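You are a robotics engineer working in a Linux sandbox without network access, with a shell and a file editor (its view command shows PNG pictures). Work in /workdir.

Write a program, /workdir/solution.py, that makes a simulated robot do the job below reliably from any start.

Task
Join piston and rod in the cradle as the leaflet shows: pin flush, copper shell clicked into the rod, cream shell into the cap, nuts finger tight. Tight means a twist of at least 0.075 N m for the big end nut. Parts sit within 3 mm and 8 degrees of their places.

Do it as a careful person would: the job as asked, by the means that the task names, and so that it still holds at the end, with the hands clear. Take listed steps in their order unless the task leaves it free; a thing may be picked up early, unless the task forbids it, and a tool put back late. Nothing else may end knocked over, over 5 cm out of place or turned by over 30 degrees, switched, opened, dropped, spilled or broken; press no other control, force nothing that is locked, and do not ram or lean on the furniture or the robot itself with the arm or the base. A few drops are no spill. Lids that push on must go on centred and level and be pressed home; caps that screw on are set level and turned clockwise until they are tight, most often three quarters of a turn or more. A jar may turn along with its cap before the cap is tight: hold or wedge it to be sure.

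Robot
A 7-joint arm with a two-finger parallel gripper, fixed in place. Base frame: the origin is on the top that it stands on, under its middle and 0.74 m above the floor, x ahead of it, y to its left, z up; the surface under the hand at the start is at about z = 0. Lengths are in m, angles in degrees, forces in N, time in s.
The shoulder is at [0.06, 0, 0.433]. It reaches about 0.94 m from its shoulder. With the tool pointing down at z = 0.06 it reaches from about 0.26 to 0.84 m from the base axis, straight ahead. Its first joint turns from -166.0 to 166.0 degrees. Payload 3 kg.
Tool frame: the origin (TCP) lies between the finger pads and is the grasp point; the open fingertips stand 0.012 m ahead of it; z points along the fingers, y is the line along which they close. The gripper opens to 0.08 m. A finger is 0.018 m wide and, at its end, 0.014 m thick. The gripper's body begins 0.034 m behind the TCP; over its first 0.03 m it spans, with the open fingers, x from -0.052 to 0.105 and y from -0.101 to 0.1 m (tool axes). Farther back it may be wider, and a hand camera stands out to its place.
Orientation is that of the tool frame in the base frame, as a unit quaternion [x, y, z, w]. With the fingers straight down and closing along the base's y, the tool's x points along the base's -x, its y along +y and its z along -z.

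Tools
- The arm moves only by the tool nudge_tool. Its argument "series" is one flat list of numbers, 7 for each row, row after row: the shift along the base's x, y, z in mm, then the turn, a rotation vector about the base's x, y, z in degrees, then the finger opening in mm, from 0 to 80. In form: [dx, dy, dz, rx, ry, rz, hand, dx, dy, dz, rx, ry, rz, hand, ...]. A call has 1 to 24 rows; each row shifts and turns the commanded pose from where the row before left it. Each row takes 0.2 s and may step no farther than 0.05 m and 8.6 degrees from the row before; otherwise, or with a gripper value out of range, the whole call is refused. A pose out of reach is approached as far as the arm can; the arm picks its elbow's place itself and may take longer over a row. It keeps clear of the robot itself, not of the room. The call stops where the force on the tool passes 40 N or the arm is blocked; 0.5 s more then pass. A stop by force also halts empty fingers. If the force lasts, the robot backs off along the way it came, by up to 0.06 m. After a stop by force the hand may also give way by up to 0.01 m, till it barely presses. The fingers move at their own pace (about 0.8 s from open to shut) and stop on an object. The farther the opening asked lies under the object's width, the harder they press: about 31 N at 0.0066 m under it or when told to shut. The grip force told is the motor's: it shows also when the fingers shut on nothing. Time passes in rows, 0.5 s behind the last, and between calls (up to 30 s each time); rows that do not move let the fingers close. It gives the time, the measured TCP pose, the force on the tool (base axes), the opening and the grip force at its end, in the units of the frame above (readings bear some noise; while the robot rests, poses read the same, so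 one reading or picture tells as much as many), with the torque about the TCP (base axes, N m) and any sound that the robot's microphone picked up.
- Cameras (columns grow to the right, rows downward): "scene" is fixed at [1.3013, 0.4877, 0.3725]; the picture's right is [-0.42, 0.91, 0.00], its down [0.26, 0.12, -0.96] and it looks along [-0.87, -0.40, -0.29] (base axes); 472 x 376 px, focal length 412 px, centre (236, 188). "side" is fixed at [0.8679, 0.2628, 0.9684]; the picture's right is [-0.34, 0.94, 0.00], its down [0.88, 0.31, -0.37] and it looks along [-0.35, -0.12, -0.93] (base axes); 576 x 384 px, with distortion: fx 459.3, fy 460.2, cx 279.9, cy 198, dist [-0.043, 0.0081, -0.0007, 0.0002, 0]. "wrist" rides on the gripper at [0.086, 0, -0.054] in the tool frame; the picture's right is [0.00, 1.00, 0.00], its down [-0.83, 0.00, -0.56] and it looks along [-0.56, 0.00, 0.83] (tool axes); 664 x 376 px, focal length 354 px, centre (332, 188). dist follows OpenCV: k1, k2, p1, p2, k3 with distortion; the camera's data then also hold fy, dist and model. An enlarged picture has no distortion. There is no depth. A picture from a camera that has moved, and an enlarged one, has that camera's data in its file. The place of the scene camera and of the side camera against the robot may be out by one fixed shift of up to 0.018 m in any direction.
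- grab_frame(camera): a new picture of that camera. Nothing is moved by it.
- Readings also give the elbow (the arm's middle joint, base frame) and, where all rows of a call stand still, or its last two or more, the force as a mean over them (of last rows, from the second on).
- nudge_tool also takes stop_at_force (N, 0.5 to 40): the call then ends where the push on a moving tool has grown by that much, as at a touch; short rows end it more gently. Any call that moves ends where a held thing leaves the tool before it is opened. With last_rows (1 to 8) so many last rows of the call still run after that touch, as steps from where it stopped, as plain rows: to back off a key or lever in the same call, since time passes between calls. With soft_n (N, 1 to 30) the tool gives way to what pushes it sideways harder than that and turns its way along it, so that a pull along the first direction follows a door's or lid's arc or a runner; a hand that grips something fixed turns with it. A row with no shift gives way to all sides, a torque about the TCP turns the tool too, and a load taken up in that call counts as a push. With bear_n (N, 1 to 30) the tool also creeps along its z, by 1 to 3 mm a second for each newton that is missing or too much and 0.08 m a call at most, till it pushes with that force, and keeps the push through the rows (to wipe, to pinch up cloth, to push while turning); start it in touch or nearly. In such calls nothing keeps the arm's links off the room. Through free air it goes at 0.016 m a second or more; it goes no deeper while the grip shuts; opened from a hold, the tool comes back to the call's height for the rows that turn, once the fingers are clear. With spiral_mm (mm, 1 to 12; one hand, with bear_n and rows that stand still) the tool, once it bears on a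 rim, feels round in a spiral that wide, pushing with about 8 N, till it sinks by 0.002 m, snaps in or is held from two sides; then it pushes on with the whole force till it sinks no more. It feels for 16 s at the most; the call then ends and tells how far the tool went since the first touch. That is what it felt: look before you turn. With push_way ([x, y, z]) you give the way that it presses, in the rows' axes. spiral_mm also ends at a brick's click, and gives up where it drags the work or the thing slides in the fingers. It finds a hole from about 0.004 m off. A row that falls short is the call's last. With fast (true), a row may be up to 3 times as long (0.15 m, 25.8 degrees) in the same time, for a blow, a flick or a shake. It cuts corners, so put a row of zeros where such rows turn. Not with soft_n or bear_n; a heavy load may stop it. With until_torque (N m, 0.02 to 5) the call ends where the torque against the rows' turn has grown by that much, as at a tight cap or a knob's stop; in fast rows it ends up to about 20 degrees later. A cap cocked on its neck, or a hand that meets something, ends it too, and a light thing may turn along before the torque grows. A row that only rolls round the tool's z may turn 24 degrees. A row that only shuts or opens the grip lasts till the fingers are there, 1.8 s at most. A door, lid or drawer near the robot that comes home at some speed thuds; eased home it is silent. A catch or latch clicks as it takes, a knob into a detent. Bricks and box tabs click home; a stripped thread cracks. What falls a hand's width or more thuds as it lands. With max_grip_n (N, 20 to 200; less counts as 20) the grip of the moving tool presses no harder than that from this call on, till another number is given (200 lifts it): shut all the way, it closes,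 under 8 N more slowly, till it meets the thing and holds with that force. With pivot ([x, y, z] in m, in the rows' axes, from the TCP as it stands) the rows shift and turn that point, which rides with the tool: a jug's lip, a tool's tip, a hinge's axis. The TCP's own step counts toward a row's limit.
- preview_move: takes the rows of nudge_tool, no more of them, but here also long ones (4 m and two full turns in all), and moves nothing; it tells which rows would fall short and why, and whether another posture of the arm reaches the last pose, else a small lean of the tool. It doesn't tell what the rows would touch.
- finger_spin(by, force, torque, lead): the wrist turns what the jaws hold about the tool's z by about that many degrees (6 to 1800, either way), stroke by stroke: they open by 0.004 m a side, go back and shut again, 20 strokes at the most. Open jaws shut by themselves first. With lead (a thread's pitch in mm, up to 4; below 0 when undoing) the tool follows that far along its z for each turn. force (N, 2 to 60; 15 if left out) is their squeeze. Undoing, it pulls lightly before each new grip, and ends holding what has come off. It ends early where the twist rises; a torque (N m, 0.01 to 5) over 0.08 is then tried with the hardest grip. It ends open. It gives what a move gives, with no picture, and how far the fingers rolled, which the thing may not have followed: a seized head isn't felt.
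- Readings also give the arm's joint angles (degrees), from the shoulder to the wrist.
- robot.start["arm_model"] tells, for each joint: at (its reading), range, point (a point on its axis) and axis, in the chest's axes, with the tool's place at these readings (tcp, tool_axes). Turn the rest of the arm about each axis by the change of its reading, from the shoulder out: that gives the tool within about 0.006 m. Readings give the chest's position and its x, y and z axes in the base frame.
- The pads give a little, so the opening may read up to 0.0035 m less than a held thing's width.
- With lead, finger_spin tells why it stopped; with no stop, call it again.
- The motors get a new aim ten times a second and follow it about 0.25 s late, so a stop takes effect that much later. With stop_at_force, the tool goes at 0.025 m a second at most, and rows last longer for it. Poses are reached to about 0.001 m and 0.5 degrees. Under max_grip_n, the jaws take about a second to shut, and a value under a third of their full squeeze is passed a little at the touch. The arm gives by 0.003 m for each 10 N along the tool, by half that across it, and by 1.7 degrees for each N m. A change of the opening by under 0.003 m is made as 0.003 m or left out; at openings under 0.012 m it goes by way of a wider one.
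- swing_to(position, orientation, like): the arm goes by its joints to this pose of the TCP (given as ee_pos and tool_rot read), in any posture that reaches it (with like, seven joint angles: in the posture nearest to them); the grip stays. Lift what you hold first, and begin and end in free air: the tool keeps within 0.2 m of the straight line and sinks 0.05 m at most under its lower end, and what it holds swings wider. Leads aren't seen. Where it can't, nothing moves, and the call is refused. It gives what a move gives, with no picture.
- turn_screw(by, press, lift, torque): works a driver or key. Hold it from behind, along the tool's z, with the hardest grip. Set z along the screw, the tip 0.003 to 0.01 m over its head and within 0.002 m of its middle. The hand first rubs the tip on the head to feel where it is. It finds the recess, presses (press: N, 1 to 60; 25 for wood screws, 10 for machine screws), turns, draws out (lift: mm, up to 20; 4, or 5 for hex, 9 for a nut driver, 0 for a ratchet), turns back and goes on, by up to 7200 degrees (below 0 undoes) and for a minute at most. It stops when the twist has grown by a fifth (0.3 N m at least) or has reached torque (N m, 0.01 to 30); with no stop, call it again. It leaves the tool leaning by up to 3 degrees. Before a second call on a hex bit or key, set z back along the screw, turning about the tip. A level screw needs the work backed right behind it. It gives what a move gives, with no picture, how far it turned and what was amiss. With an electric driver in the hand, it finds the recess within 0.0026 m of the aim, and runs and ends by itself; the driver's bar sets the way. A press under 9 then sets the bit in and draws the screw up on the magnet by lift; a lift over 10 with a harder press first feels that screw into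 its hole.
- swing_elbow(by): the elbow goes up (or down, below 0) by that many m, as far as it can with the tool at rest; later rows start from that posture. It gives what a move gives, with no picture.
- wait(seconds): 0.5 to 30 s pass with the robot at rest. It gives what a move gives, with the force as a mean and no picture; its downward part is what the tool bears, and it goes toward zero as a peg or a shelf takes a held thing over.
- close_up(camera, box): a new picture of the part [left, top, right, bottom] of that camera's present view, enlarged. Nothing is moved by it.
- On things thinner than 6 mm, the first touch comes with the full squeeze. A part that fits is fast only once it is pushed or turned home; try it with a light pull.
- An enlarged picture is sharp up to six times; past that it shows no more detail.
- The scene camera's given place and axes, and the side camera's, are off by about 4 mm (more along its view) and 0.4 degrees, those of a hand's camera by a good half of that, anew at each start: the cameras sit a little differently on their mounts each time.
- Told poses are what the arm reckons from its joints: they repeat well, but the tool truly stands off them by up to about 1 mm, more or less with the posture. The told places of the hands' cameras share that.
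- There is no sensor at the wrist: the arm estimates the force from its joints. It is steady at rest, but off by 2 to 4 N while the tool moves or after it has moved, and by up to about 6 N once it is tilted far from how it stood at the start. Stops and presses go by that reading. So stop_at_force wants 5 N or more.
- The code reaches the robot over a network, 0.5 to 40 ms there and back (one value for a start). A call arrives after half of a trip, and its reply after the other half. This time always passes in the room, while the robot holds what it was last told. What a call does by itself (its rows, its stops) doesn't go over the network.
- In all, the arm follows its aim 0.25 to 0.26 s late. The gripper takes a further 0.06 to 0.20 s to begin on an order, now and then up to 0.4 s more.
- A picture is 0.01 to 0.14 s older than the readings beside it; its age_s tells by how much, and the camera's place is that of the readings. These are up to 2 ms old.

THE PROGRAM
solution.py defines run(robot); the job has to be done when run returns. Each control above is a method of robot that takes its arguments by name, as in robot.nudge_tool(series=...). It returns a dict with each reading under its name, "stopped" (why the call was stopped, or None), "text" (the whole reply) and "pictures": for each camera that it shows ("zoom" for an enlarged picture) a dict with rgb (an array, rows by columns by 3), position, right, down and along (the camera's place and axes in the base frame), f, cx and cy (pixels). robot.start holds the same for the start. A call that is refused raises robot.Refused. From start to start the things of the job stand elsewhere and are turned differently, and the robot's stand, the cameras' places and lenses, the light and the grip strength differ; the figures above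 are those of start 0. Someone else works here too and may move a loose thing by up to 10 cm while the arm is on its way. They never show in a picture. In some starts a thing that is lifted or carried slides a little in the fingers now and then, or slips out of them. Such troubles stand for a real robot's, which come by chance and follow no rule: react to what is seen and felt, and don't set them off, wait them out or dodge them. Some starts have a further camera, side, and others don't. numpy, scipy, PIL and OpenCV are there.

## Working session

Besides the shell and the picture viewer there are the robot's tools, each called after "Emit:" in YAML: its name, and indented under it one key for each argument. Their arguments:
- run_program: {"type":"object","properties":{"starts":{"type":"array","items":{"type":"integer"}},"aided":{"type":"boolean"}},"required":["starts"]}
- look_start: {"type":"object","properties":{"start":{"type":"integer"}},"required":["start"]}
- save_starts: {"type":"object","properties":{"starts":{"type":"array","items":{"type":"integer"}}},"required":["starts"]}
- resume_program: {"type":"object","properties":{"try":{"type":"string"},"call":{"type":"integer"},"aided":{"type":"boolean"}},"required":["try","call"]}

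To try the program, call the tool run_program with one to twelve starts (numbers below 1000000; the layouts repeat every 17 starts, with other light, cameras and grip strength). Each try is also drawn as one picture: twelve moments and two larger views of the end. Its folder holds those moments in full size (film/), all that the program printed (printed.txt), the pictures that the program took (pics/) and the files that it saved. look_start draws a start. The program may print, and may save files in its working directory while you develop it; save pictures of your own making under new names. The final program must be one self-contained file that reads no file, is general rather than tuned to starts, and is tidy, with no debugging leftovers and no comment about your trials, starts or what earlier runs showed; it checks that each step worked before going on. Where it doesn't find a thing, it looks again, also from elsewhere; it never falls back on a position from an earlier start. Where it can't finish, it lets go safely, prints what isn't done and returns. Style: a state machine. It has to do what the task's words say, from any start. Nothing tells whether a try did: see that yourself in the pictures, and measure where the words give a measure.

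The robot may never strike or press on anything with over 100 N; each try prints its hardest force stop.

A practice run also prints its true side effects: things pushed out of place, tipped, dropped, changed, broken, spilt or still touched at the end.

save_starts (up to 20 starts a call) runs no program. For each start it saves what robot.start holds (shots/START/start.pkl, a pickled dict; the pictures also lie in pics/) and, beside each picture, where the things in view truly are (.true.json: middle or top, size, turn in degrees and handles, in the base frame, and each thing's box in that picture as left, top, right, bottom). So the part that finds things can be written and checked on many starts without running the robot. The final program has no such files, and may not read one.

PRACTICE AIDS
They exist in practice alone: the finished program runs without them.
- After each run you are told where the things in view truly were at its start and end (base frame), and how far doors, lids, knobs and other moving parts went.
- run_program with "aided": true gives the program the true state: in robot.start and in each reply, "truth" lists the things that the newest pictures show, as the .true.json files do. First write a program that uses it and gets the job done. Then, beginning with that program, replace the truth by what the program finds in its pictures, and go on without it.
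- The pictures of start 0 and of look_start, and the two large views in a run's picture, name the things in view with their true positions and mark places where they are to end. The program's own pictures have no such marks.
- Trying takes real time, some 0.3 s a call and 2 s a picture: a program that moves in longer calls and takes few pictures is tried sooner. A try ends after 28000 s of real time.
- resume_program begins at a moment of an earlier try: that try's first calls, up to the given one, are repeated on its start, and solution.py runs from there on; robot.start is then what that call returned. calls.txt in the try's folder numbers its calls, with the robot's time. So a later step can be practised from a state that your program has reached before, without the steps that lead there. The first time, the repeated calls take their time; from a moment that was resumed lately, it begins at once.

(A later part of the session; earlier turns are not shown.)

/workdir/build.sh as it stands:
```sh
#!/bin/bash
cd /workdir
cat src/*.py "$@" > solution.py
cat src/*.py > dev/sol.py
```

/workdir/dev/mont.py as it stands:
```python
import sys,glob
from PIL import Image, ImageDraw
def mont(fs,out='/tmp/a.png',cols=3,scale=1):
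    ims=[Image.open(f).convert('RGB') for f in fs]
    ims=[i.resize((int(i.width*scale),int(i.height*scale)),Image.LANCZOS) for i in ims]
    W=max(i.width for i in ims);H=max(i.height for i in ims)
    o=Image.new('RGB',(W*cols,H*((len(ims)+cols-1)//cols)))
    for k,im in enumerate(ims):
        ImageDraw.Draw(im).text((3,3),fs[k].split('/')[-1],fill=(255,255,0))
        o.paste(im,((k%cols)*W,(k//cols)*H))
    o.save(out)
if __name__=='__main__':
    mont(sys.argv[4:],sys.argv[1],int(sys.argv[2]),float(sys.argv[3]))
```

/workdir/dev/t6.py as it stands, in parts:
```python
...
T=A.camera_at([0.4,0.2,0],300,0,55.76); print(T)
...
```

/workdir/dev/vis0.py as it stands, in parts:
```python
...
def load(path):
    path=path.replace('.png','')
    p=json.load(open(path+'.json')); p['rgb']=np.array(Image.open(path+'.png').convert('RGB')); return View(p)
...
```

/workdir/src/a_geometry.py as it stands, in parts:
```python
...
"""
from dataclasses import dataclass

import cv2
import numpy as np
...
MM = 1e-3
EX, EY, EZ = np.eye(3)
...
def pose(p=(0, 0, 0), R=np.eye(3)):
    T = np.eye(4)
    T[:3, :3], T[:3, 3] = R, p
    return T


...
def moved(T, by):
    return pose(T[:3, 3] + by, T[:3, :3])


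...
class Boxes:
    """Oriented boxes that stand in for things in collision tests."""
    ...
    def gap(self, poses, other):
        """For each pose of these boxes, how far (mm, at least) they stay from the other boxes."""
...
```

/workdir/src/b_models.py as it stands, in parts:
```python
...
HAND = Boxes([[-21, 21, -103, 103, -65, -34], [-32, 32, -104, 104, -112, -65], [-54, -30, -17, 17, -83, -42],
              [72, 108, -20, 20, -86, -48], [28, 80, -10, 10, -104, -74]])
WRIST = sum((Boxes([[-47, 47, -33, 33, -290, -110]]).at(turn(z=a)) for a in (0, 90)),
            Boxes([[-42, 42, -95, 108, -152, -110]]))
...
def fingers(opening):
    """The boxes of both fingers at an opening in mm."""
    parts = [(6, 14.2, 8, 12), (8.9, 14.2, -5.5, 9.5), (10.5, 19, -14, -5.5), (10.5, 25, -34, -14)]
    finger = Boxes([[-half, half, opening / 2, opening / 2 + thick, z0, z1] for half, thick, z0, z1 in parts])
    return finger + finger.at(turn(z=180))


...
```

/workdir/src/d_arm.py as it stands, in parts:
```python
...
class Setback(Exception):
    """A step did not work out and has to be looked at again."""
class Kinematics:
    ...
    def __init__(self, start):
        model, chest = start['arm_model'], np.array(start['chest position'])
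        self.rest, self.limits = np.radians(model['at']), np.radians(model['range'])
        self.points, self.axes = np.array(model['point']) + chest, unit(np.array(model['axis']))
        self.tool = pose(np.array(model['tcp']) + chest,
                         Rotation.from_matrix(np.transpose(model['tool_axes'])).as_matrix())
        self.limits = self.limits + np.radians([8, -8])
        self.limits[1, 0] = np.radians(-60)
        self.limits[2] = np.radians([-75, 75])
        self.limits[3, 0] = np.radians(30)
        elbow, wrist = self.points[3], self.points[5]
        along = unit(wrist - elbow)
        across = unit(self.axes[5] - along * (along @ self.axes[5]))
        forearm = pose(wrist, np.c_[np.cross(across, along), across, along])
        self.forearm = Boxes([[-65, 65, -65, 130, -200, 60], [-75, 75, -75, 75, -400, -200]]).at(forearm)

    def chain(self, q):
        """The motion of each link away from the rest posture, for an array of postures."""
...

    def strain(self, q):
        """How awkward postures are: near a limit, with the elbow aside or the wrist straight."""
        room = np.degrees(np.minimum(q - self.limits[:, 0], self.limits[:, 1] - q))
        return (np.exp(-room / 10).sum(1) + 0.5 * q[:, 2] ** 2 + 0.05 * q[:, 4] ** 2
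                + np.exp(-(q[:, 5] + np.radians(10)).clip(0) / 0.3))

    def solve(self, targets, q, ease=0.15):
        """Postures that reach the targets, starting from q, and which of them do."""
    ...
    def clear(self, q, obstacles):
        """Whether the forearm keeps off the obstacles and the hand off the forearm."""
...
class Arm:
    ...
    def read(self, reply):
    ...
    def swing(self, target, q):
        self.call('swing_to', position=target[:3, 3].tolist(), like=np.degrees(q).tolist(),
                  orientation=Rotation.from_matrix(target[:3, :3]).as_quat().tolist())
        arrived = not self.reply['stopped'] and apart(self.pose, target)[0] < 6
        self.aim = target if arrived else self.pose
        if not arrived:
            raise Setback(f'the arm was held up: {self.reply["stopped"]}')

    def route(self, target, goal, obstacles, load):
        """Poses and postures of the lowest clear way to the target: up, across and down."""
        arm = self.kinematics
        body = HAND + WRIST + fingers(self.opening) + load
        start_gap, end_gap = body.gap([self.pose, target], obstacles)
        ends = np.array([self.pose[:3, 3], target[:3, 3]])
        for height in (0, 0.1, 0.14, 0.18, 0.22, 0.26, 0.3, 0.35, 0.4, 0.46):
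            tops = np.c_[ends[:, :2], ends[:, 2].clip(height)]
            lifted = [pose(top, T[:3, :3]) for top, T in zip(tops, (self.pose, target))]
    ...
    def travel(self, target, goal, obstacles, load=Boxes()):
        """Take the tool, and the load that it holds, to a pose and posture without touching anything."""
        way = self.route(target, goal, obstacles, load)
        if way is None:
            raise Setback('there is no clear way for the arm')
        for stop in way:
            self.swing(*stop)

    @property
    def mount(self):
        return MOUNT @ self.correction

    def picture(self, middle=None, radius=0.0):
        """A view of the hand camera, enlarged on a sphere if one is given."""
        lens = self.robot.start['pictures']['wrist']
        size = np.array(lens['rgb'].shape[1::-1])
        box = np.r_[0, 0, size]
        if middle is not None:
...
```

View /workdir/start0/pics/000_side.png

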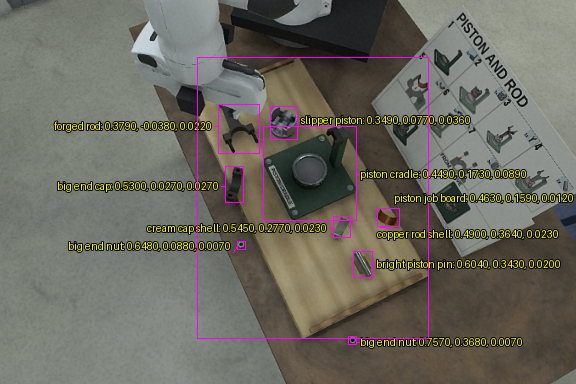

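View /workdir/start0/pics/000_scene.png

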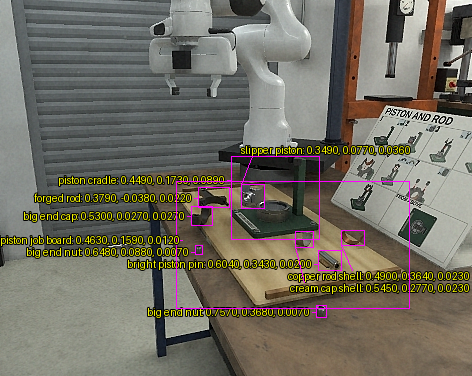

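```bash
cd /workdir; cat dev/lay.py; python3 dev/lay.py; cat shots/0/pics/*wrist*.true.json | head -80; cat dev/t6.py; ls runs runs/*|head -60
```

```text
import pickle,json,numpy as np
CR={0:(.449,.173,45),1:(.343,.35,45),2:(.449,.244,45),3:(.245,.44,90),4:(.414,.279,45),5:(.44,.005,0),6:(.414,.279,45),7:(.414,.279,45),8:(.414,.279,45),9:(.414,.209,45),10:(.272,.421,45),11:(.44,-.145,0),12:(.414,.279,45),13:(.345,.44,90),14:(.379,.315,45),15:(.272,.35,45),16:(.343,.279,45)}
def things(i):
    th={}
    for c in ['side','scene','wrist']:
        for t in json.load(open(f'/workdir/shots/{i}/pics/000_{c}.true.json'))['things']:
            if 'size' in t: th[(t['name'],tuple(t['centre']))]=t
    return list(th.values())
if __name__=='__main__':
  for i in range(17):
    x,y,a=CR[i]; c,s=np.cos(np.radians(a)),np.sin(np.radians(a))
    f=lambda p:(round((c*(p[0]-x)+s*(p[1]-y))*1000),round((-s*(p[0]-x)+c*(p[1]-y))*1000))
    out=[]
    for t in things(i):
        n={'slipper piston':'P','forged rod':'R','big end cap':'Cap','copper rod shell':'Cu','cream cap shell':'Cr','big end nut':'N'}.get(t['name'])
        if n: out.append(f"{n}{f(t['centre'])}z{round(t['centre'][2]*1000)}y{round((t['yaw']-a+90)%180-90)}"+(f"T{t['tilt']}" if t['tilt'] and n!='R' else ''))
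    print(i,'base',f((0,0)),' '.join(out).replace(', ',','))
0 base (-440, 195) P(-139,3)z36y-55 R(-199,-100)z22y82 Cap(-46,-161)z27y51 Cu(164,106)z23y-54 Cr(141,6)z23y35 N(81,-201)z7y49 N(356,-80)z7y-90
1 base (-490, -5) P(-146,83)z36y-72 R(-199,-100)z22y81 Cap(175,13)z27y-7 Cu(124,-185)z11y-73 Cr(121,4)z23y34 N(100,-106)z19y24 N(357,-169)z7y-7
2 base (-490, 145) P(-141,50)z36y-64 R(-199,-100)z22y81 Cap(9,-128)z27y43 Cu(165,57)z23y76 Cr(99,-150)z23y-8 N(342,81)z7y52 N(155,-60)z19y-89
3 base (-440, 245) P(-130,26)z36y89 R(-199,-100)z22y81 Cap(140,-189)z17y39T12 Cu(125,96)z23y-89 Cr(159,-104)z23y-62 N(130,28)z19y-50 N(-8,-190)z7y85T90
4 base (-490, 95) P(-210,5)z36y0 R(-199,-100)z22y83 Cap(121,77)z27y-25 Cu(123,-127)z23y72 Cr(-85,-157)z23y13 N(23,-198)z7y-69 N(170,27)z19y-63
5 base (-440, -5) P(-157,55)z36y4 R(-199,-100)z22y81 Cap(71,-127)z27y-46 Cu(-116,-192)z10y-85T90 Cr(151,-180)z17y27T50 N(341,119)z7y-88 N(15,-201)z7y28
6 base (-490, 95) P(68,-141)z36y76 R(-199,-100)z22y78 Cap(-149,33)z27y81 Cu(197,-191)z11y-8 Cr(267,-182)z11y-87 N(163,-23)z19y-13 N(156,42)z19y61
7 base (-490, 95) P(-148,52)z36y-33 R(-199,-100)z22y83 Cap(-10,-126)z27y-56 Cu(132,2)z23y-84 Cr(131,90)z23y-27 N(284,-199)z7y-49 N(-49,-204)z7y82
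8 base (-490, 95) P(-210,5)z36y0 R(-199,-100)z22y84 Cap(-7,-185)z21y21T26 Cu(349,-140)z11y51 Cr(140,-109)z23y-73 N(107,-16)z19y14 N(25,102)z19y72
9 base (-441, 145) P(-56,-185)z32y72T19 R(-199,-100)z22y63 Cap(52,-165)z27y34 Cu(127,-187)z12y-7T17 Cr(132,1)z23y-78 N(74,-103)z19y27 N(110,54)z19y51
10 base (-490, -105) P(-210,5)z36y0 R(-198,-100)z22y82 Cap(148,54)z27y88 Cu(277,-195)z11y23 Cr(153,-57)z23y74 N(142,-101)z19y27 N(26,-145)z19y-68
11 base (-440, 145) P(-210,5)z36y0 R(-199,-100)z22y82 Cap(141,44)z27y-57 Cu(158,-31)z23y74 Cr(182,-209)z11y-44 N(67,-138)z19y-86 N(13,-191)z7y57
12 base (-490, 95) P(-150,7)z36y72 R(-199,-100)z22y83 Cap(-85,-208)z15y-89 Cu(-42,-144)z23y76 Cr(97,-165)z23y-1 N(356,-103)z7y-90 N(334,50)z7y-54
13 base (-440, 345) P(-210,5)z36y0 R(-199,-100)z22y78 Cap(131,-163)z27y-75 Cu(-110,-15)z23y-2 Cr(135,-46)z23y86 N(-79,-121)z19y76 N(30,-189)z7y86
14 base (-491, 45) P(-124,20)z36y0 R(-199,-100)z22y83 Cap(353,-81)z15y-32 Cu(-79,-190)z11y57 Cr(-76,-120)z23y-43 N(38,-187)z7y24T90 N(132,-203)z7y32
15 base (-440, -55) P(-15,-142)z36y-57 R(-199,-100)z22y70 Cap(132,10)z27y83 Cu(350,-120)z11y-55 Cr(89,-156)z23y-18 N(308,-204)z7y-83 N(157,54)z19y1
16 base (-440, 45) P(-148,52)z36y22 R(-199,-100)z22y78 Cap(93,-144)z27y-9 Cu(45,-144)z23y-32 Cr(156,-83)z23y40 N(356,21)z7y-27 N(75,106)z19y64
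{"time_s": 0.0, "things": [{"name": "slipper piston", "centre": [0.349, 0.077, 0.036], "size": [0.062, 0.062, 0.047], "yaw": -10.0, "tilt": 0, "foot_top_z": [0.012, 0.059]}, {"name": "forged rod", "centre": [0.379, -0.038, 0.022], "size": [0.02, 0.074, 0.147], "yaw": -53.0, "tilt": 90, "foot_top_z": [0.012, 0.032]}, {"name": "bright piston pin", "centre": [0.604, 0.343, 0.02], "size": [0.016, 0.016, 0.054], "yaw": -41.0, "tilt": 90, "foot_top_z": [0.012, 0.028], "box": [627, 120, 663, 163]}, {"name": "big end cap", "centre": [0.53, 0.027, 0.027], "size": [0.02, 0.075, 0.03], "yaw": 96.0, "tilt": 0, "foot_top_z": [0.012, 0.042], "box": [348, 32, 375, 118]}, {"name": "copper rod shell", "centre": [0.49, 0.364, 0.023], "size": [0.02, 0.044, 0.021], "yaw": -9.0, "tilt": 0, "foot_top_z": [0.012, 0.033]}, {"name": "cream cap shell", "centre": [0.545, 0.277, 0.023], "size": [0.02, 0.044, 0.021], "yaw": -100.0, "tilt": 0, "foot_top_z": [0.012, 0.033], "box": [589, 69, 640, 115]}, {"name": "big end nut", "centre": [0.648, 0.088, 0.007], "size": [0.013, 0.015, 0.013], "yaw": -86.0, "tilt": 0, "foot_top_z": [0.0, 0.013], "box": [400, 161, 412, 176]}, {"name": "big end nut", "centre": [0.757, 0.368, 0.007], "size": [0.013, 0.015, 0.013], "yaw": -45.0, "tilt": 0, "foot_top_z": [0.0, 0.013], "box": [592, 230, 608, 244]}, {"name": "piston cradle", "centre": [0.449, 0.173, 0.089], "size": [0.16, 0.16, 0.154], "yaw": 45.0, "tilt": 0, "foot_top_z": [0.012, 0.166], "box": [421, 0, 643, 103]}, {"name": "piston job board", "centre": [0.463, 0.159, 0.012], "size": [0.62, 0.3, 0.024], "yaw": 45.0, "tilt": 0, "foot_top_z": [0.0, 0.024], "box": [281, 0, 664, 253]}]}from sol import *
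import pickle,time
np.set_printoptions(precision=3,suppress=True,linewidth=200)
print(MOUNT,BORE[:3,:3])
s=pickle.load(open('/workdir/shots/4/start.pkl','rb'))
class R: start=s
A=Arm(R)
T=A.camera_at([0.4,0.2,0],300,0,55.76); print(T)
t=time.time(); print(np.degrees(A.kinematics.postures([T,A.camera_at([0.4,0.2,0],300,135,35)],STAND)[0]),time.time()-t)
t=time.time(); q,st=A.kinematics.postures([A.camera_at([0.4,0.2,0],300,h,d) for h in range(0,360,30) for d in (30,56,90)],STAND);print(time.time()-t); print(np.c_[np.degrees(q).round(),st][::2])
t=time.time(); w=A.route(T,A.kinematics.postures(T,STAND)[0][0],STAND,Boxes()); print(time.time()-t,[np.degrees(q).round() for _,q in w])
runs:
002_start13
003_start5
004_start13
005_start13
006_start4
007_start4
008_start9
009_start0

runs/002_start13:
calls.txt
film
film.png
pics
printed.txt
solution.py

runs/003_start5:
pics

runs/004_start13:
film
film.png
pics
printed.txt
solution.py

runs/005_start13:
calls.txt
film
film.png
pics
printed.txt
solution.py

runs/006_start4:
calls.txt
film
film.png
pics
printed.txt
solution.py

runs/007_start4:
calls.txt
film
film.png
pics
printed.txt
solution.py

runs/008_start9:
calls.txt
film
film.png
pics
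printed.txt
solution.py
```

```bash
cd /workdir; for r in runs/00[2-9]*; do echo $r $(ls $r/pics/*.png | wc -l); done; ls runs/002_start13/pics runs/004_start13/pics runs/005_start13/pics | grep png | tr '\n' ' '; ls pics | head; cat runs/007_start4/calls.txt | head -20; cat runs/009_start0/printed.txt | head -60
```

```text
runs/002_start13 9
runs/003_start5 3
runs/004_start13 3
runs/005_start13 11
runs/006_start4 25
runs/007_start4 29
runs/008_start9 6
runs/009_start0 3
000_scene.png 000_side.png 000_wrist.png 001_zoom.png 002_zoom.png 003_zoom.png 004_zoom.png 005_zoom.png 006_wrist.png 000_scene.png 000_side.png 000_wrist.png 000_scene.png 000_side.png 000_wrist.png 004_zoom.png 007_wrist.png 012_wrist.png 017_wrist.png 022_wrist.png 027_wrist.png 032_wrist.png 036_wrist.png 1 0.7 s nudge_tool
2 2.3 s wait
3 2.3 s close_up
4 2.3 s close_up
5 3.4 s nudge_tool
6 5.0 s wait
7 5.0 s close_up
8 5.0 s close_up
9 6.1 s nudge_tool
10 7.7 s wait
11 7.7 s close_up
12 7.7 s close_up
13 9.1 s nudge_tool
14 9.8 s nudge_tool
15 11.2 s swing_to
16 12.1 s nudge_tool
17 13.1 s wait
18 13.2 s close_up
19 14.1 s nudge_tool
20 15.8 s swing_to
(0, 0, 0, 0, 0, 0, 80) {} [ 0.   0.  -0.2] [0. 0. 0.] [-1.1, -1.7, 0.2] 2.2 0.0799 0.0
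(0, 0, 0, 0, 0, 0, 80) {} [ 0.   0.  -0.2] [ 0.   -0.11  0.  ] [-1.2, -1.7, 0.2] 3.0 0.0799 0.1
(0.3, 0, 0, 0, 0, 0, 80) {} [ 0.  -0.1 -0.2] [0. 0. 0.] [-1.2, -1.7, 0.2] 3.7 0.0799 0.0
(0.3, 0, 0, 0, 0, 0, 80) {} [ 0.  -0.1 -0.2] [0. 0. 0.] [-1.2, -1.7, 0.3] 4.4 0.0799 0.1
(0.3, 0, 0, 0, 0, 0, 80) {} [ 0.8  0.3 -0.3] [0. 0. 0.] [-1.5, -1.1, 0.2] 5.2 0.0799 0.0
(0.3, 0, 0, 0, 0, 0, 80) {} [ 0.8  0.3 -0.3] [0. 0. 0.] [-1.6, -1.2, 0.3] 5.9 0.0799 0.1
(0, -0.3, 0, 0, 0, 0, 80) {} [ 1.2 -0.6 -0.4] [0. 0. 0.] [-1.4, -0.7, 0.7] 6.6 0.0799 0.1
(0, -0.3, 0, 0, 0, 0, 80) {} [ 1.2 -0.6 -0.4] [0. 0. 0.] [-1.5, -0.7, 0.7] 7.3 0.0799 0.1
(0, -0.3, 0, 0, 0, 0, 80) {} [ 1.2 -0.6 -0.4] [0. 0. 0.] [-1.5, -0.6, 0.7] 8.1 0.0799 0.1
(0, -0.3, 0, 0, 0, 0, 80) {} [ 1.2 -0.6 -0.4] [0. 0. 0.] [-1.5, -0.6, 0.7] 8.8 0.0799 0.2
(0, 0, 0.3, 0, 0, 0, 80) {} [ 1.2 -0.6 -0.4] [0. 0. 0.] [-1.4, -0.7, 0.7] 9.6 0.0799 0.1
(0, 0, 0.3, 0, 0, 0, 80) {} [ 1.9 -1.6  0.7] [ 0.   -0.11  0.  ] [-1.5, 0.5, 0.6] 10.3 0.0799 0.0
(0, 0, 0.3, 0, 0, 0, 80) {} [ 1.8 -1.5  0.6] [0. 0. 0.] [-1.4, 0.5, 0.5] 11.0 0.0799 0.0
(0, 0, -40, 0, 0, 0, 80) {} [  1.2  -0.7 -39.6] [0. 0. 0.] [-1.7, -1.0, 1.0] 11.7 0.0799 0.1
(0, 0, 0, 0, 0, 0, 80) {} [  0.8  -1.5 -39.4] [ 0.   -0.11  0.  ] [-1.2, -0.7, 0.8] 12.5 0.0799 0.1
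(0, 0, 40, 0, 0, 0, 80) {} [ 1.2 -1.5  0.7] [ 0.   -0.11  0.  ] [-1.0, -1.3, -0.8] 13.2 0.0799 0.0
(0, 0, 0, 0, 0, 0, 80) {} [ 1.3 -1.5  0.7] [ 0.   -0.11  0.  ] [-1.0, -1.3, -0.6] 13.9 0.0799 0.0
(0, 0, 0, 0.3, 0, 0, 80) {} [ 1.2 -1.5  0.7] [0. 0. 0.] [-1.0, -1.2, -0.7] 14.7 0.0799 0.0
(0, 0, 0, 0, 0, 0.5, 80) {} [ 1.2 -1.5  0.6] [0.57 0.23 0.46] [-0.3, -1.0, -0.1] 15.4 0.0799 0.0
(0, 0, -20, 0, 0, 0, 80) {'stop_at_force': 5} [  1.   -1.3 -19.3] [0.46 0.23 0.46] [-0.8, 0.4, 1.0] 16.7 0.0799 0.1
(0, 0, 20, 0, 0, 0, 80) {'stop_at_force': 5} [ 1.4 -0.9  0.7] [0.46 0.11 0.46] [-0.7, 0.1, -1.6] 18.1 0.0799 0.0
(0, 0, 0, 0, 0, 0, 0) {} [ 0.6 -1.2  0.5] [0.46 0.23 0.46] [-0.2, 0.2, -1.3] 19.6 0.0 23.4
(0, 0, 0, 0, 0, 0, 0) {'max_grip_n': 25} [ 0.6 -1.2  0.5] [0.46 0.23 0.46] [-0.2, 0.1, -1.2] 20.3 0.0 23.1
(0, 0, 0, 0, 0, 0, 30) {} [ 0.6 -1.2  0.5] [0.46 0.23 0.46] [-0.1, 0.1, -1.2] 21.5 0.0299 0.1
[12.4, -4.3, 2.0, 155.7, 0.2, 28.5, 14.2] [0.45 0.1  0.25] 22.2
[12.7, 14.7, 1.4, 154.1, -1.8, 11.4, 15.8]
[39.1, -4.8, -25.5, 155.6, -4.4, 28.9, 17.6] [0.45 0.1  0.25] 24.9
[34.6, 15.7, -15.8, 153.5, 20.3, 12.3, -0.4]
clock: 26.1
ee_pos: [0.4502, 0.0999, 0.1496]
tool_rot: [0.0, 1.0, 0.0, -0.001]
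force: [-2.1, -0.4, 0.2]
wrist_torque: [0.03, -0.29, 0.09]
opening: 0.0799
grasp_force: 0.1
joint angles: [34.6, 15.7, -15.8, 153.5, 20.3, 12.3, -0.4]
elbow: [0.206, 0.0741, 0.7159]
joints allow a turn about the tool's z of: [150.0, -270.0]
chest position: [0.0001, -0.0001, 0.4331]
chest axes: [[1.0, 0.0, 0.0], [0.0, 1.0, 0.0], [0.0, 0.0, 1.0]]
clock: 27.1
ee_pos: [0.4501, 0.1001, 0.1499]
tool_rot: [0.0, 1.0, 0.0, -0.001]
force: [-1.9, -0.4, 0.0]
mean force: [-1.92, -0.39, 0.09]
wrist_torque: [0.03, -0.3, 0.09]
opening: 0.0799
grasp_force: 0.1
joint angles: [34.7, 15.6, -15.8, 153.5, 20.2, 12.3, -0.3]
elbow: [0.2061, 0.073, 0.716]
chest position: [0.0001, -0.0001, 0.4331]
chest axes: [[1.0, 0.0, 0.0], [0.0, 1.0, 0.0], [0.0, 0.0, 1.0]]
```

```bash
cd /workdir; python3 dev/mont.py /tmp/m.png 2 1.0 runs/002_start13/pics/00[1-5]_zoom.png runs/005_start13/pics/004_zoom.png; python3 dev/mont.py /tmp/m2.png 2 1.0 runs/005_start13/pics/0[0-3][27]_wrist.png; ls runs/006_start4/pics runs/007_start4/pics | grep png | tr '\n' ' '
```

```text
000_scene.png 000_side.png 000_wrist.png 001_zoom.png 002_zoom.png 005_zoom.png 012_zoom.png 018_zoom.png 024_zoom.png 030_zoom.png 036_zoom.png 042_zoom.png 048_zoom.png 056_zoom.png 064_zoom.png 071_zoom.png 077_zoom.png 083_zoom.png 089_zoom.png 095_zoom.png 101_zoom.png 107_zoom.png 113_zoom.png 119_zoom.png 125_zoom.png 000_scene.png 000_side.png 000_wrist.png 003_zoom.png 004_zoom.png 007_zoom.png 008_zoom.png 012_zoom.png 013_zoom.png 020_zoom.png 026_zoom.png 032_zoom.png 038_zoom.png 044_zoom.png 049_zoom.png 056_zoom.png 062_zoom.png 068_zoom.png 074_zoom.png 080_zoom.png 086_zoom.png 092_zoom.png 098_zoom.png 104_zoom.png 110_zoom.png 117_zoom.png 123_zoom.png 129_zoom.png 135_zoom.png 
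```

View /tmp/m.png

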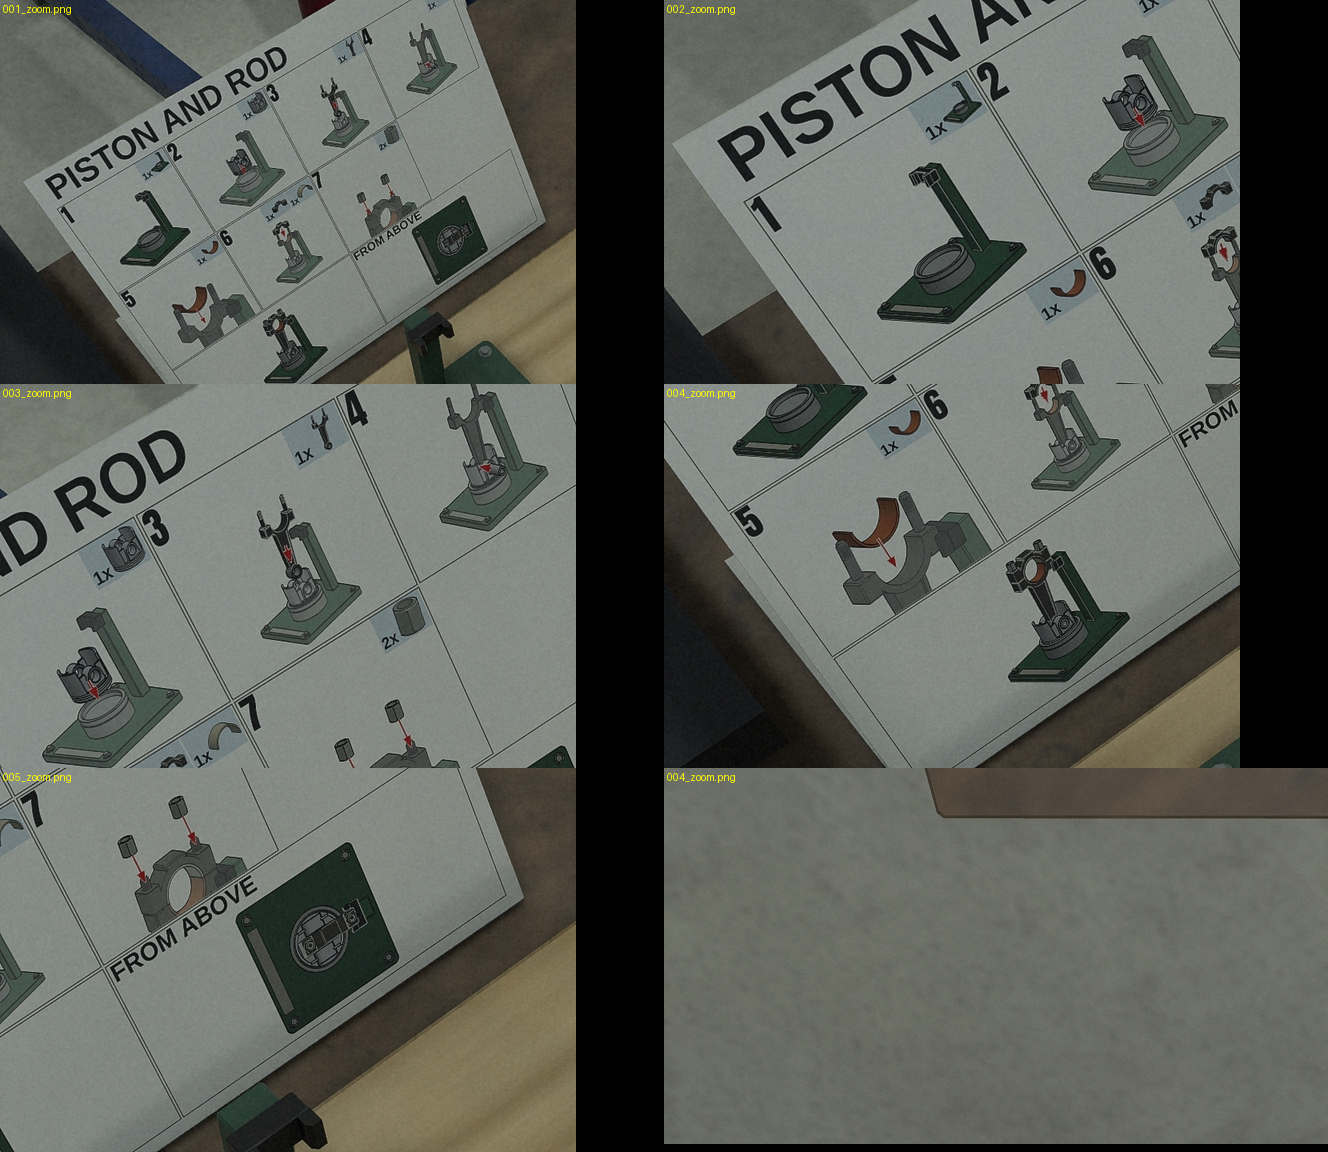

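View /tmp/m2.png

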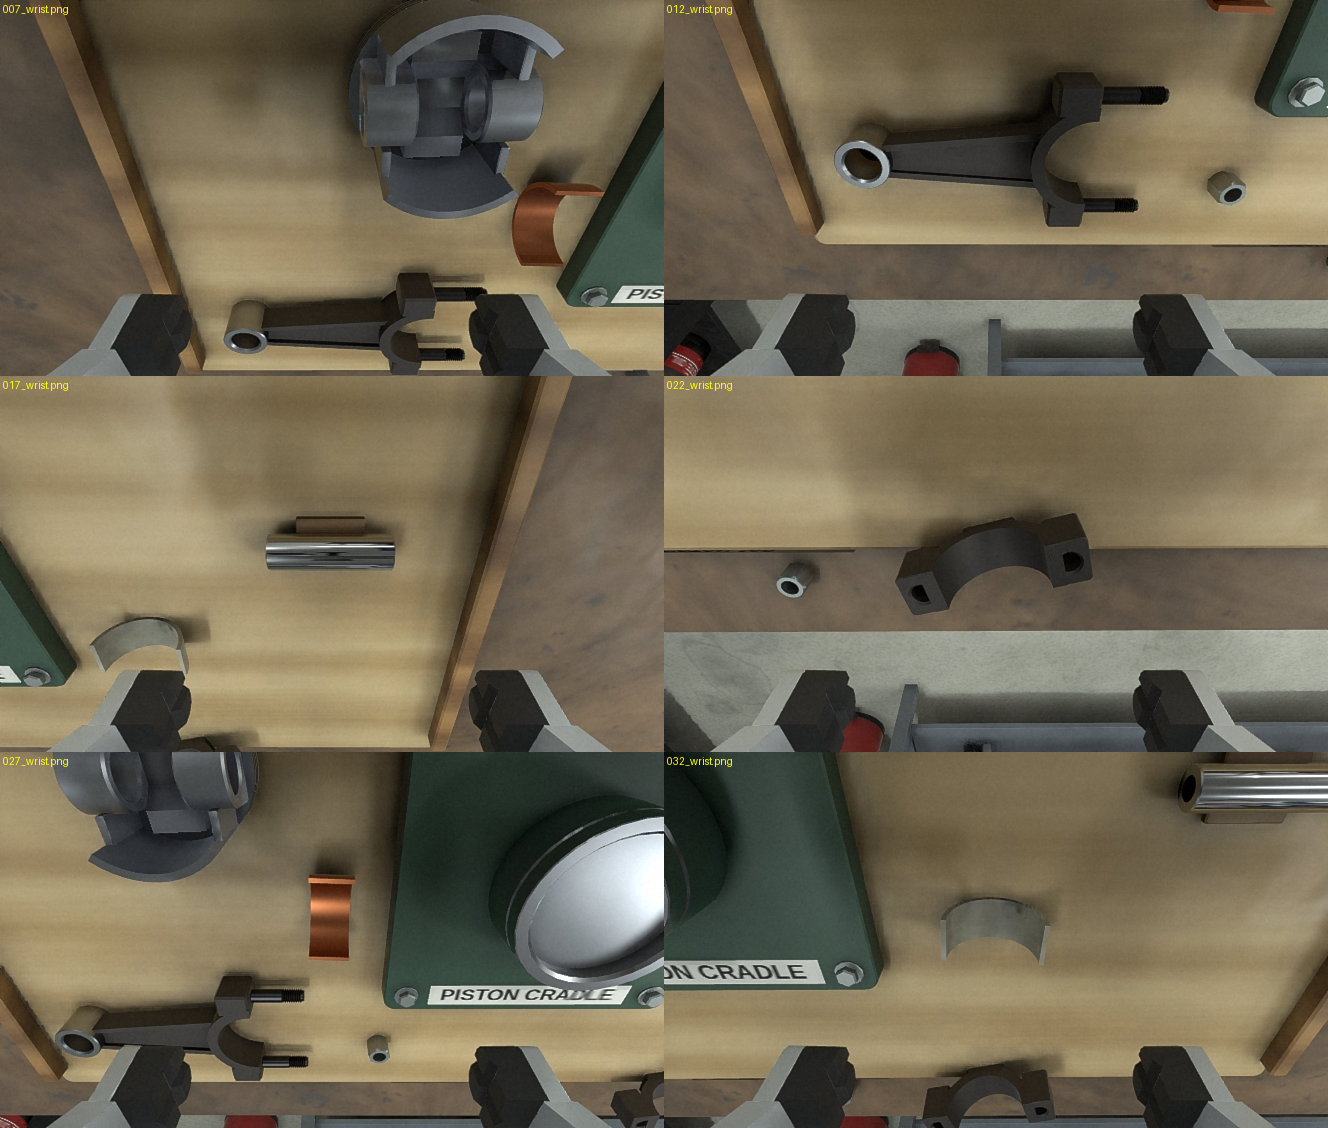

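```bash
cd /workdir; ./build.sh; python3 - <<'E'
import pickle,numpy as np
np.set_printoptions(precision=3,suppress=True,linewidth=200)
s=pickle.load(open('shots/4/start.pkl','rb'))
print(s.keys())
for k,v in s['arm_model'].items(): print(k,np.array(v) if not isinstance(v,str) else v)
print(s['text'][:1500])
for i in range(17):
    s=pickle.load(open(f'shots/{i}/start.pkl','rb'))
    print(i,s['ee_pos'],s['joint angles'],[ (c,np.round(p['position'],2).tolist(),round(p['f'])) for c,p in s['pictures'].items() if c!='wrist'])
E
cd dev; python3 t6.py
```

```text
dict_keys(['stopped', 'text', 'clock', 'ee_pos', 'tool_rot', 'force', 'wrist_torque', 'opening', 'grasp_force', 'joint angles', 'elbow', 'chest position', 'chest axes', 'pictures', 'arm_model'])
at [  1.17 -12.45   2.21 150.98   0.65  41.42   3.01]
range [[-164.  164.]
 [ -99.   99.]
 [-164.  164.]
 [   6.  174.]
 [-164.  164.]
 [ -33.  179.]
 [-209.  119.]]
point [[ 0.06   0.     0.   ]
 [ 0.06   0.     0.   ]
 [-0.008 -0.001  0.309]
 [ 0.072  0.003  0.326]
 [ 0.388  0.02   0.093]
 [ 0.388  0.02   0.093]
 [ 0.476  0.024 -0.014]]
axis [[ 0.     0.     1.   ]
 [-0.021  1.     0.   ]
 [-0.215 -0.004  0.977]
 [-0.058  0.998 -0.008]
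 [ 0.661  0.032 -0.749]
 [-0.05   0.999 -0.001]
 [ 0.001 -0.001 -1.   ]]
slides [False False False False False False False]
tcp [ 0.476  0.024 -0.114]
tool_axes [[-1.     0.003 -0.001]
 [ 0.003  1.    -0.001]
 [ 0.001 -0.001 -1.   ]]
clock: 0.0
ee_pos: [0.476, 0.0241, 0.3193]
tool_rot: [0.001, 1.0, 0.0, 0.0]
force: [0.0, 0.0, 0.0]
wrist_torque: [0.0, 0.0, 0.0]
opening: 0.0801
grasp_force: 0.0
joint angles: [1.2, -12.4, 2.2, 151.0, 0.6, 41.4, 3.0]
elbow: [0.0721, 0.003, 0.7591]
chest position: [0.0, 0.0001, 0.4331]
chest axes: [[1.0, 0.0004, 0.0], [-0.0004, 1.0, 0.0], [0.0, 0.0, 1.0]]
0 [0.5139, 0.0007, 0.3145] [6.4, -5.8, -6.3, 144.5, -1.0, 41.2, 0.8] [('scene', [1.3, 0.49, 0.37], 412), ('side', [0.87, 0.26, 0.97], 459)]
1 [0.3808, 0.3531, 0.3054] [46.2, -1.0, 1.5, 140.5, 0.0, 40.6, 47.7] [('scene', [1.27, 0.46, 0.33], 483), ('side', [0.52, 0.1, 1.01], 433)]
2 [0.4869, 0.276, 0.278] [32.7, 6.8, 0.1, 135.3, 0.0, 37.9, 32.9] [('scene', [1.23, 0.45, 0.45], 516), ('side', [0.58, 0.17, 1.0], 435)]
3 [0.3578, 0.2791, 0.3053] [41.0, -12.1, 2.3, 153.2, 0.7, 38.9, 42.6] [('scene', [0.51, 1.16, 0.37], 502), ('side', [0.4, 0.44, 0.97], 417)]
4 [0.476, 0.0241, 0.3193] [1.2, -12.4, 2.2, 151.0, 0.6, 41.4, 3.0] [('scene', [1.14, 0.58, 0.48], 442), ('side', [0.76, 0.3, 0.95], 443)]
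5 [0.4831, 0.0461, 0.3383] [4.1, -13.2, 2.1, 148.4, 0.7, 44.7, 5.8] [('scene', [1.18, -0.57, 0.47], 424), ('side', [0.27, -0.32, 1.04], 337)]
6 [0.4873, 0.0574, 0.2725] [6.0, -3.7, 1.7, 150.2, 0.2, 33.5, 7.6] [('scene', [1.28, 0.41, 0.44], 492), ('side', [0.68, 0.16, 1.02], 336)]
7 [0.2639, 0.3536, 0.2945] [58.4, -10.6, 1.6, 153.6, 0.5, 36.9, 59.6] [('scene', [0.13, -0.56, 0.37], 508), ('side', [0.83, 0.13, 1.01], 358)]
8 [0.0997, 0.5138, 0.3731] [80.0, -1.6, 5.5, 129.5, 0.2, 52.1, 85.4] [('scene', [0.12, -0.49, 0.55], 516), ('side', [0.53, 0.18, 1.12], 274)]
9 [0.4736, -0.1118, 0.311] [22.1, -11.8, -38.0, 149.1, -11.3, 40.7, -6.8] [('scene', [1.25, 0.1, 0.4], 439), ('side', [0.7, -0.01, 0.96], 367)]
10 [0.0622, 0.462, 0.2784] [88.0, 0.0, 1.7, 144.3, 0.0, 35.7, 89.7] [('scene', [1.18, 0.54, 0.4], 505), ('side', [0.44, 0.15, 1.04], 482)]
11 [0.4946, 0.2329, 0.3509] [26.2, -3.3, 2.0, 135.3, 0.2, 48.0, 28.1] [('scene', [-0.22, -0.63, 0.44], 488), ('side', [0.56, -0.19, 1.03], 450)]
12 [0.4258, 0.1133, 0.3411] [15.4, -21.2, 1.9, 155.6, 1.0, 45.6, 16.5] [('scene', [1.26, 0.53, 0.53], 468), ('side', [0.76, 0.18, 1.02], 390)]
13 [0.4818, 0.0557, 0.3714] [5.7, -16.6, 1.8, 146.1, 0.7, 50.5, 7.0] [('scene', [0.77, 1.06, 0.49], 472), ('side', [0.71, 0.22, 0.95], 476)]
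14 [0.422, 0.0144, 0.3647] [1.4, -27.9, 0.9, 157.2, 0.5, 50.8, 1.9] [('scene', [1.65, 0.23, 0.39], 516), ('side', [0.78, 0.28, 0.98], 429)]
15 [0.5073, 0.2365, 0.2698] [27.8, 7.4, 0.1, 135.9, 0.0, 36.6, 27.8] [('scene', [1.44, 0.89, 0.39], 516), ('side', [0.56, 0.28, 1.04], 341)]
16 [0.4742, 0.1806, 0.272] [23.5, -0.5, 0.1, 146.3, 0.0, 34.2, 23.6] [('scene', [1.21, 0.38, 0.45], 474), ('side', [0.32, 0.37, 1.0], 384)]
[[ 0.    -0.827 -0.563  0.086]
 [ 1.     0.     0.     0.   ]
 [ 0.    -0.563  0.827 -0.055]
 [ 0.     0.     0.     1.   ]] [[-0.  0.  1.]
 [ 1. -0.  0.]
 [ 0.  1. -0.]]
[[-1.     0.     0.     0.317]
 [ 0.     1.     0.     0.2  ]
 [-0.     0.    -1.     0.193]
 [ 0.     0.     0.     1.   ]]
[[ 110.546  -50.015  -75.     165.911  -76.231   43.76  -201.   ]
 [   8.968   22.11    -0.164  135.346   27.499   38.448 -150.224]] 0.0251162052154541
0.06842780113220215
[[ 134.      37.     -49.     156.     156.       2.     -65.       2.855]
 [  23.      20.      -0.     127.      14.      66.      13.       0.038]
 [  30.      -6.       0.     166.       0.      14.       0.         inf]
 [  18.       8.      -4.     166.     123.      22.    -168.         inf]
 [  38.      20.      -0.     127.     -13.      66.     -13.       0.037]
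 [  19.       1.       0.     163.      -1.      16.     -70.       0.995]
 [   5.      22.      -1.     140.      40.      38.    -152.       0.169]
 [  45.       8.       1.     147.     -48.      47.     -33.       0.233]
 [  21.      10.      -0.     149.      -1.      21.    -128.       0.356]
 [  16.      38.       4.     108.       7.      59.    -165.       0.059]
 [  32.      -1.      -0.     161.    -118.      20.     -33.       1.013]
 [  18.      15.      11.     142.      -7.      24.    -175.       0.333]
 [  22.      40.      21.     107.     -24.      62.    -183.       0.261]
 [  29.      -1.       0.     161.     120.      19.      32.       1.023]
 [ -24.      22.      57.     146.     -41.      28.    -201.         inf]
 [  34.      24.      22.     138.     -50.      44.    -201.       1.199]
 [  16.       8.      -1.     148.      49.      46.      33.       0.241]
 [  42.       1.      -0.     163.       1.      16.      71.       0.996]]Traceback (most recent call last):
  File "/workdir/dev/t6.py", line 11, in <module>
    t=time.time(); w=A.route(T,A.kinematics.postures(T,STAND)[0][0],STAND,Boxes()); print(time.time()-t,[np.degrees(q).round() for _,q in w])
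                                                                                                                                          ^
TypeError: 'NoneType' object is not iterable
```

```bash
cd /workdir; python3 - <<'E'
import re
s=open('src/d_arm.py').read()
a=s.index("    def route(self"); b=s.index("    @property\n    def mount")
s=s[:a]+'''    def route(self, goal, obstacles, load):
        """The postures along the lowest clear way to a goal posture: up, across and down."""
        arm = self.kinematics
        body = HAND + WRIST + fingers(self.opening) + load
        ends = arm.tools([self.q, goal])
        end_gaps = body.gap(ends, obstacles)
        for margin, backward, height in product((25, 10, 4), (0, 0.05), (0, 0.1, 0.15, 0.2, 0.25, 0.3, 0.36, 0.43)):
            lifted = [T @ pose([0, 0, -backward]) for T in ends]
            lifted = [moved(T, EZ * max(height - T[2, 3], 0)) for T in lifted]
            vias, reached = arm.solve(lifted, [self.q, goal], ease=0.03 if height else 0)
            stops = [self.q]
            for q in [*vias[reached], goal]:
                bend = np.abs((q - stops[-1]) * [1, 1, 1, 1, 0.7, 0.7, 0.3]).max()
                stops += list(np.linspace(stops[-1], q, int(np.ceil(bend / 0.8 - 0.02)) + 1)[1:])
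            way = np.vstack([goal] + [np.linspace(a, b, int(np.abs(b - a).max() / 0.04) + 2)
                                      for a, b in zip(stops, stops[1:])])
            tools = arm.tools(way)
            travelled = np.linalg.norm(tools[:, None, :3, 3] - ends[:, :3, 3], axis=2) / MM
            needed = np.minimum(end_gaps - 1 + 0.1 * travelled, margin).min(1)
            if (body.gap(tools, obstacles) > needed).all() and arm.clear(way, obstacles).all():
                return stops[1:-1]
        raise Setback('there is no clear way for the arm')

    def travel(self, target, goal, obstacles, load=Boxes()):
        """Take the tool, and the load that it holds, to a pose and posture without touching anything."""
        for q in self.route(goal, obstacles, load):
            self.swing(self.kinematics.tools([q])[0], q)
        self.swing(target, goal)

'''+s[b:]
s=s.replace('''        self.limits = self.limits + np.radians([8, -8])
''','''        self.limits = self.limits + np.radians([3, -3])
''')
s=s.replace('''    def strain(self, q):''','''    def tools(self, q):
        return self.chain(np.asarray(q))[:, -1] @ self.tool

    def strain(self, q):''')
s=s.replace('''        return (np.exp(-room / 10).sum(1) + 0.5''','''        return (2 * np.exp(-room / [10, 10, 10, 5, 10, 10, 12]).sum(1) + 0.5''')
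open('src/d_arm.py','w').write(s)
s=open('src/a_geometry.py').read()
s=s.replace("from dataclasses import dataclass\n","from dataclasses import dataclass\nfrom itertools import product\n")
open('src/a_geometry.py','w').write(s)
E
./build.sh; cd dev; sed -i 's/^t=time.time(); w=A.route.*$/t=time.time(); w=A.route(A.kinematics.postures(T,STAND)[0][0],STAND,Boxes()); print(time.time()-t,[np.degrees(q).round() for q in w])/' t6.py; python3 t6.py | tail -22; python3 mont.py /tmp/m.png 3 1.0 ../shots/{5,10,11}/pics/000_side.png ../shots/{5,10,11}/pics/000_scene.png
```

```text
[[  62.131   19.029  -29.692  138.136 -158.967  -26.741 -165.146]
 [   7.795   22.101    0.947  135.399   26.857   38.26  -149.78 ]] 0.027329683303833008
0.0675048828125
[[  54.       8.      -7.     166.    -122.      21.    -191.         inf]
 [  23.      20.      -0.     127.      14.      66.      13.       0.018]
 [  30.      -5.       0.     171.       0.      14.       1.         inf]
 [  19.       8.      -5.     166.     123.      23.    -168.       1.323]
 [  38.      20.      -0.     127.     -13.      66.     -13.       0.017]
 [  19.       1.      -0.     163.      -1.      16.     -70.       0.666]
 [   3.      22.       1.     140.      39.      37.    -152.       0.117]
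 [  46.       8.       0.     148.     -48.      46.     -33.       0.095]
 [  21.      10.      -0.     149.      -1.      21.    -128.       0.208]
 [  13.      38.       7.     108.       5.      59.    -164.       0.095]
 [  32.      -1.      -0.     161.    -118.      20.     -33.       0.691]
 [  14.      15.      15.     142.     -10.      24.    -173.       0.323]
 [  18.      41.      25.     107.     -27.      63.    -181.       0.383]
 [  29.      -1.       0.     161.     120.      19.      32.       0.704]
 [ -15.      17.      49.     147.     -32.      25.    -206.         inf]
 [  36.      24.      20.     138.     -49.      43.    -201.       1.521]
 [  15.       8.      -0.     148.      49.      46.      33.       0.101]
 [  42.       1.      -0.     163.       1.      16.      71.       0.694]]
0.05247926712036133 [array([ 22.,  -2.,  -8., 147., -53.,  19., -53.]), array([  42.,    9.,  -19.,  142., -106.,   -4., -109.])]
```

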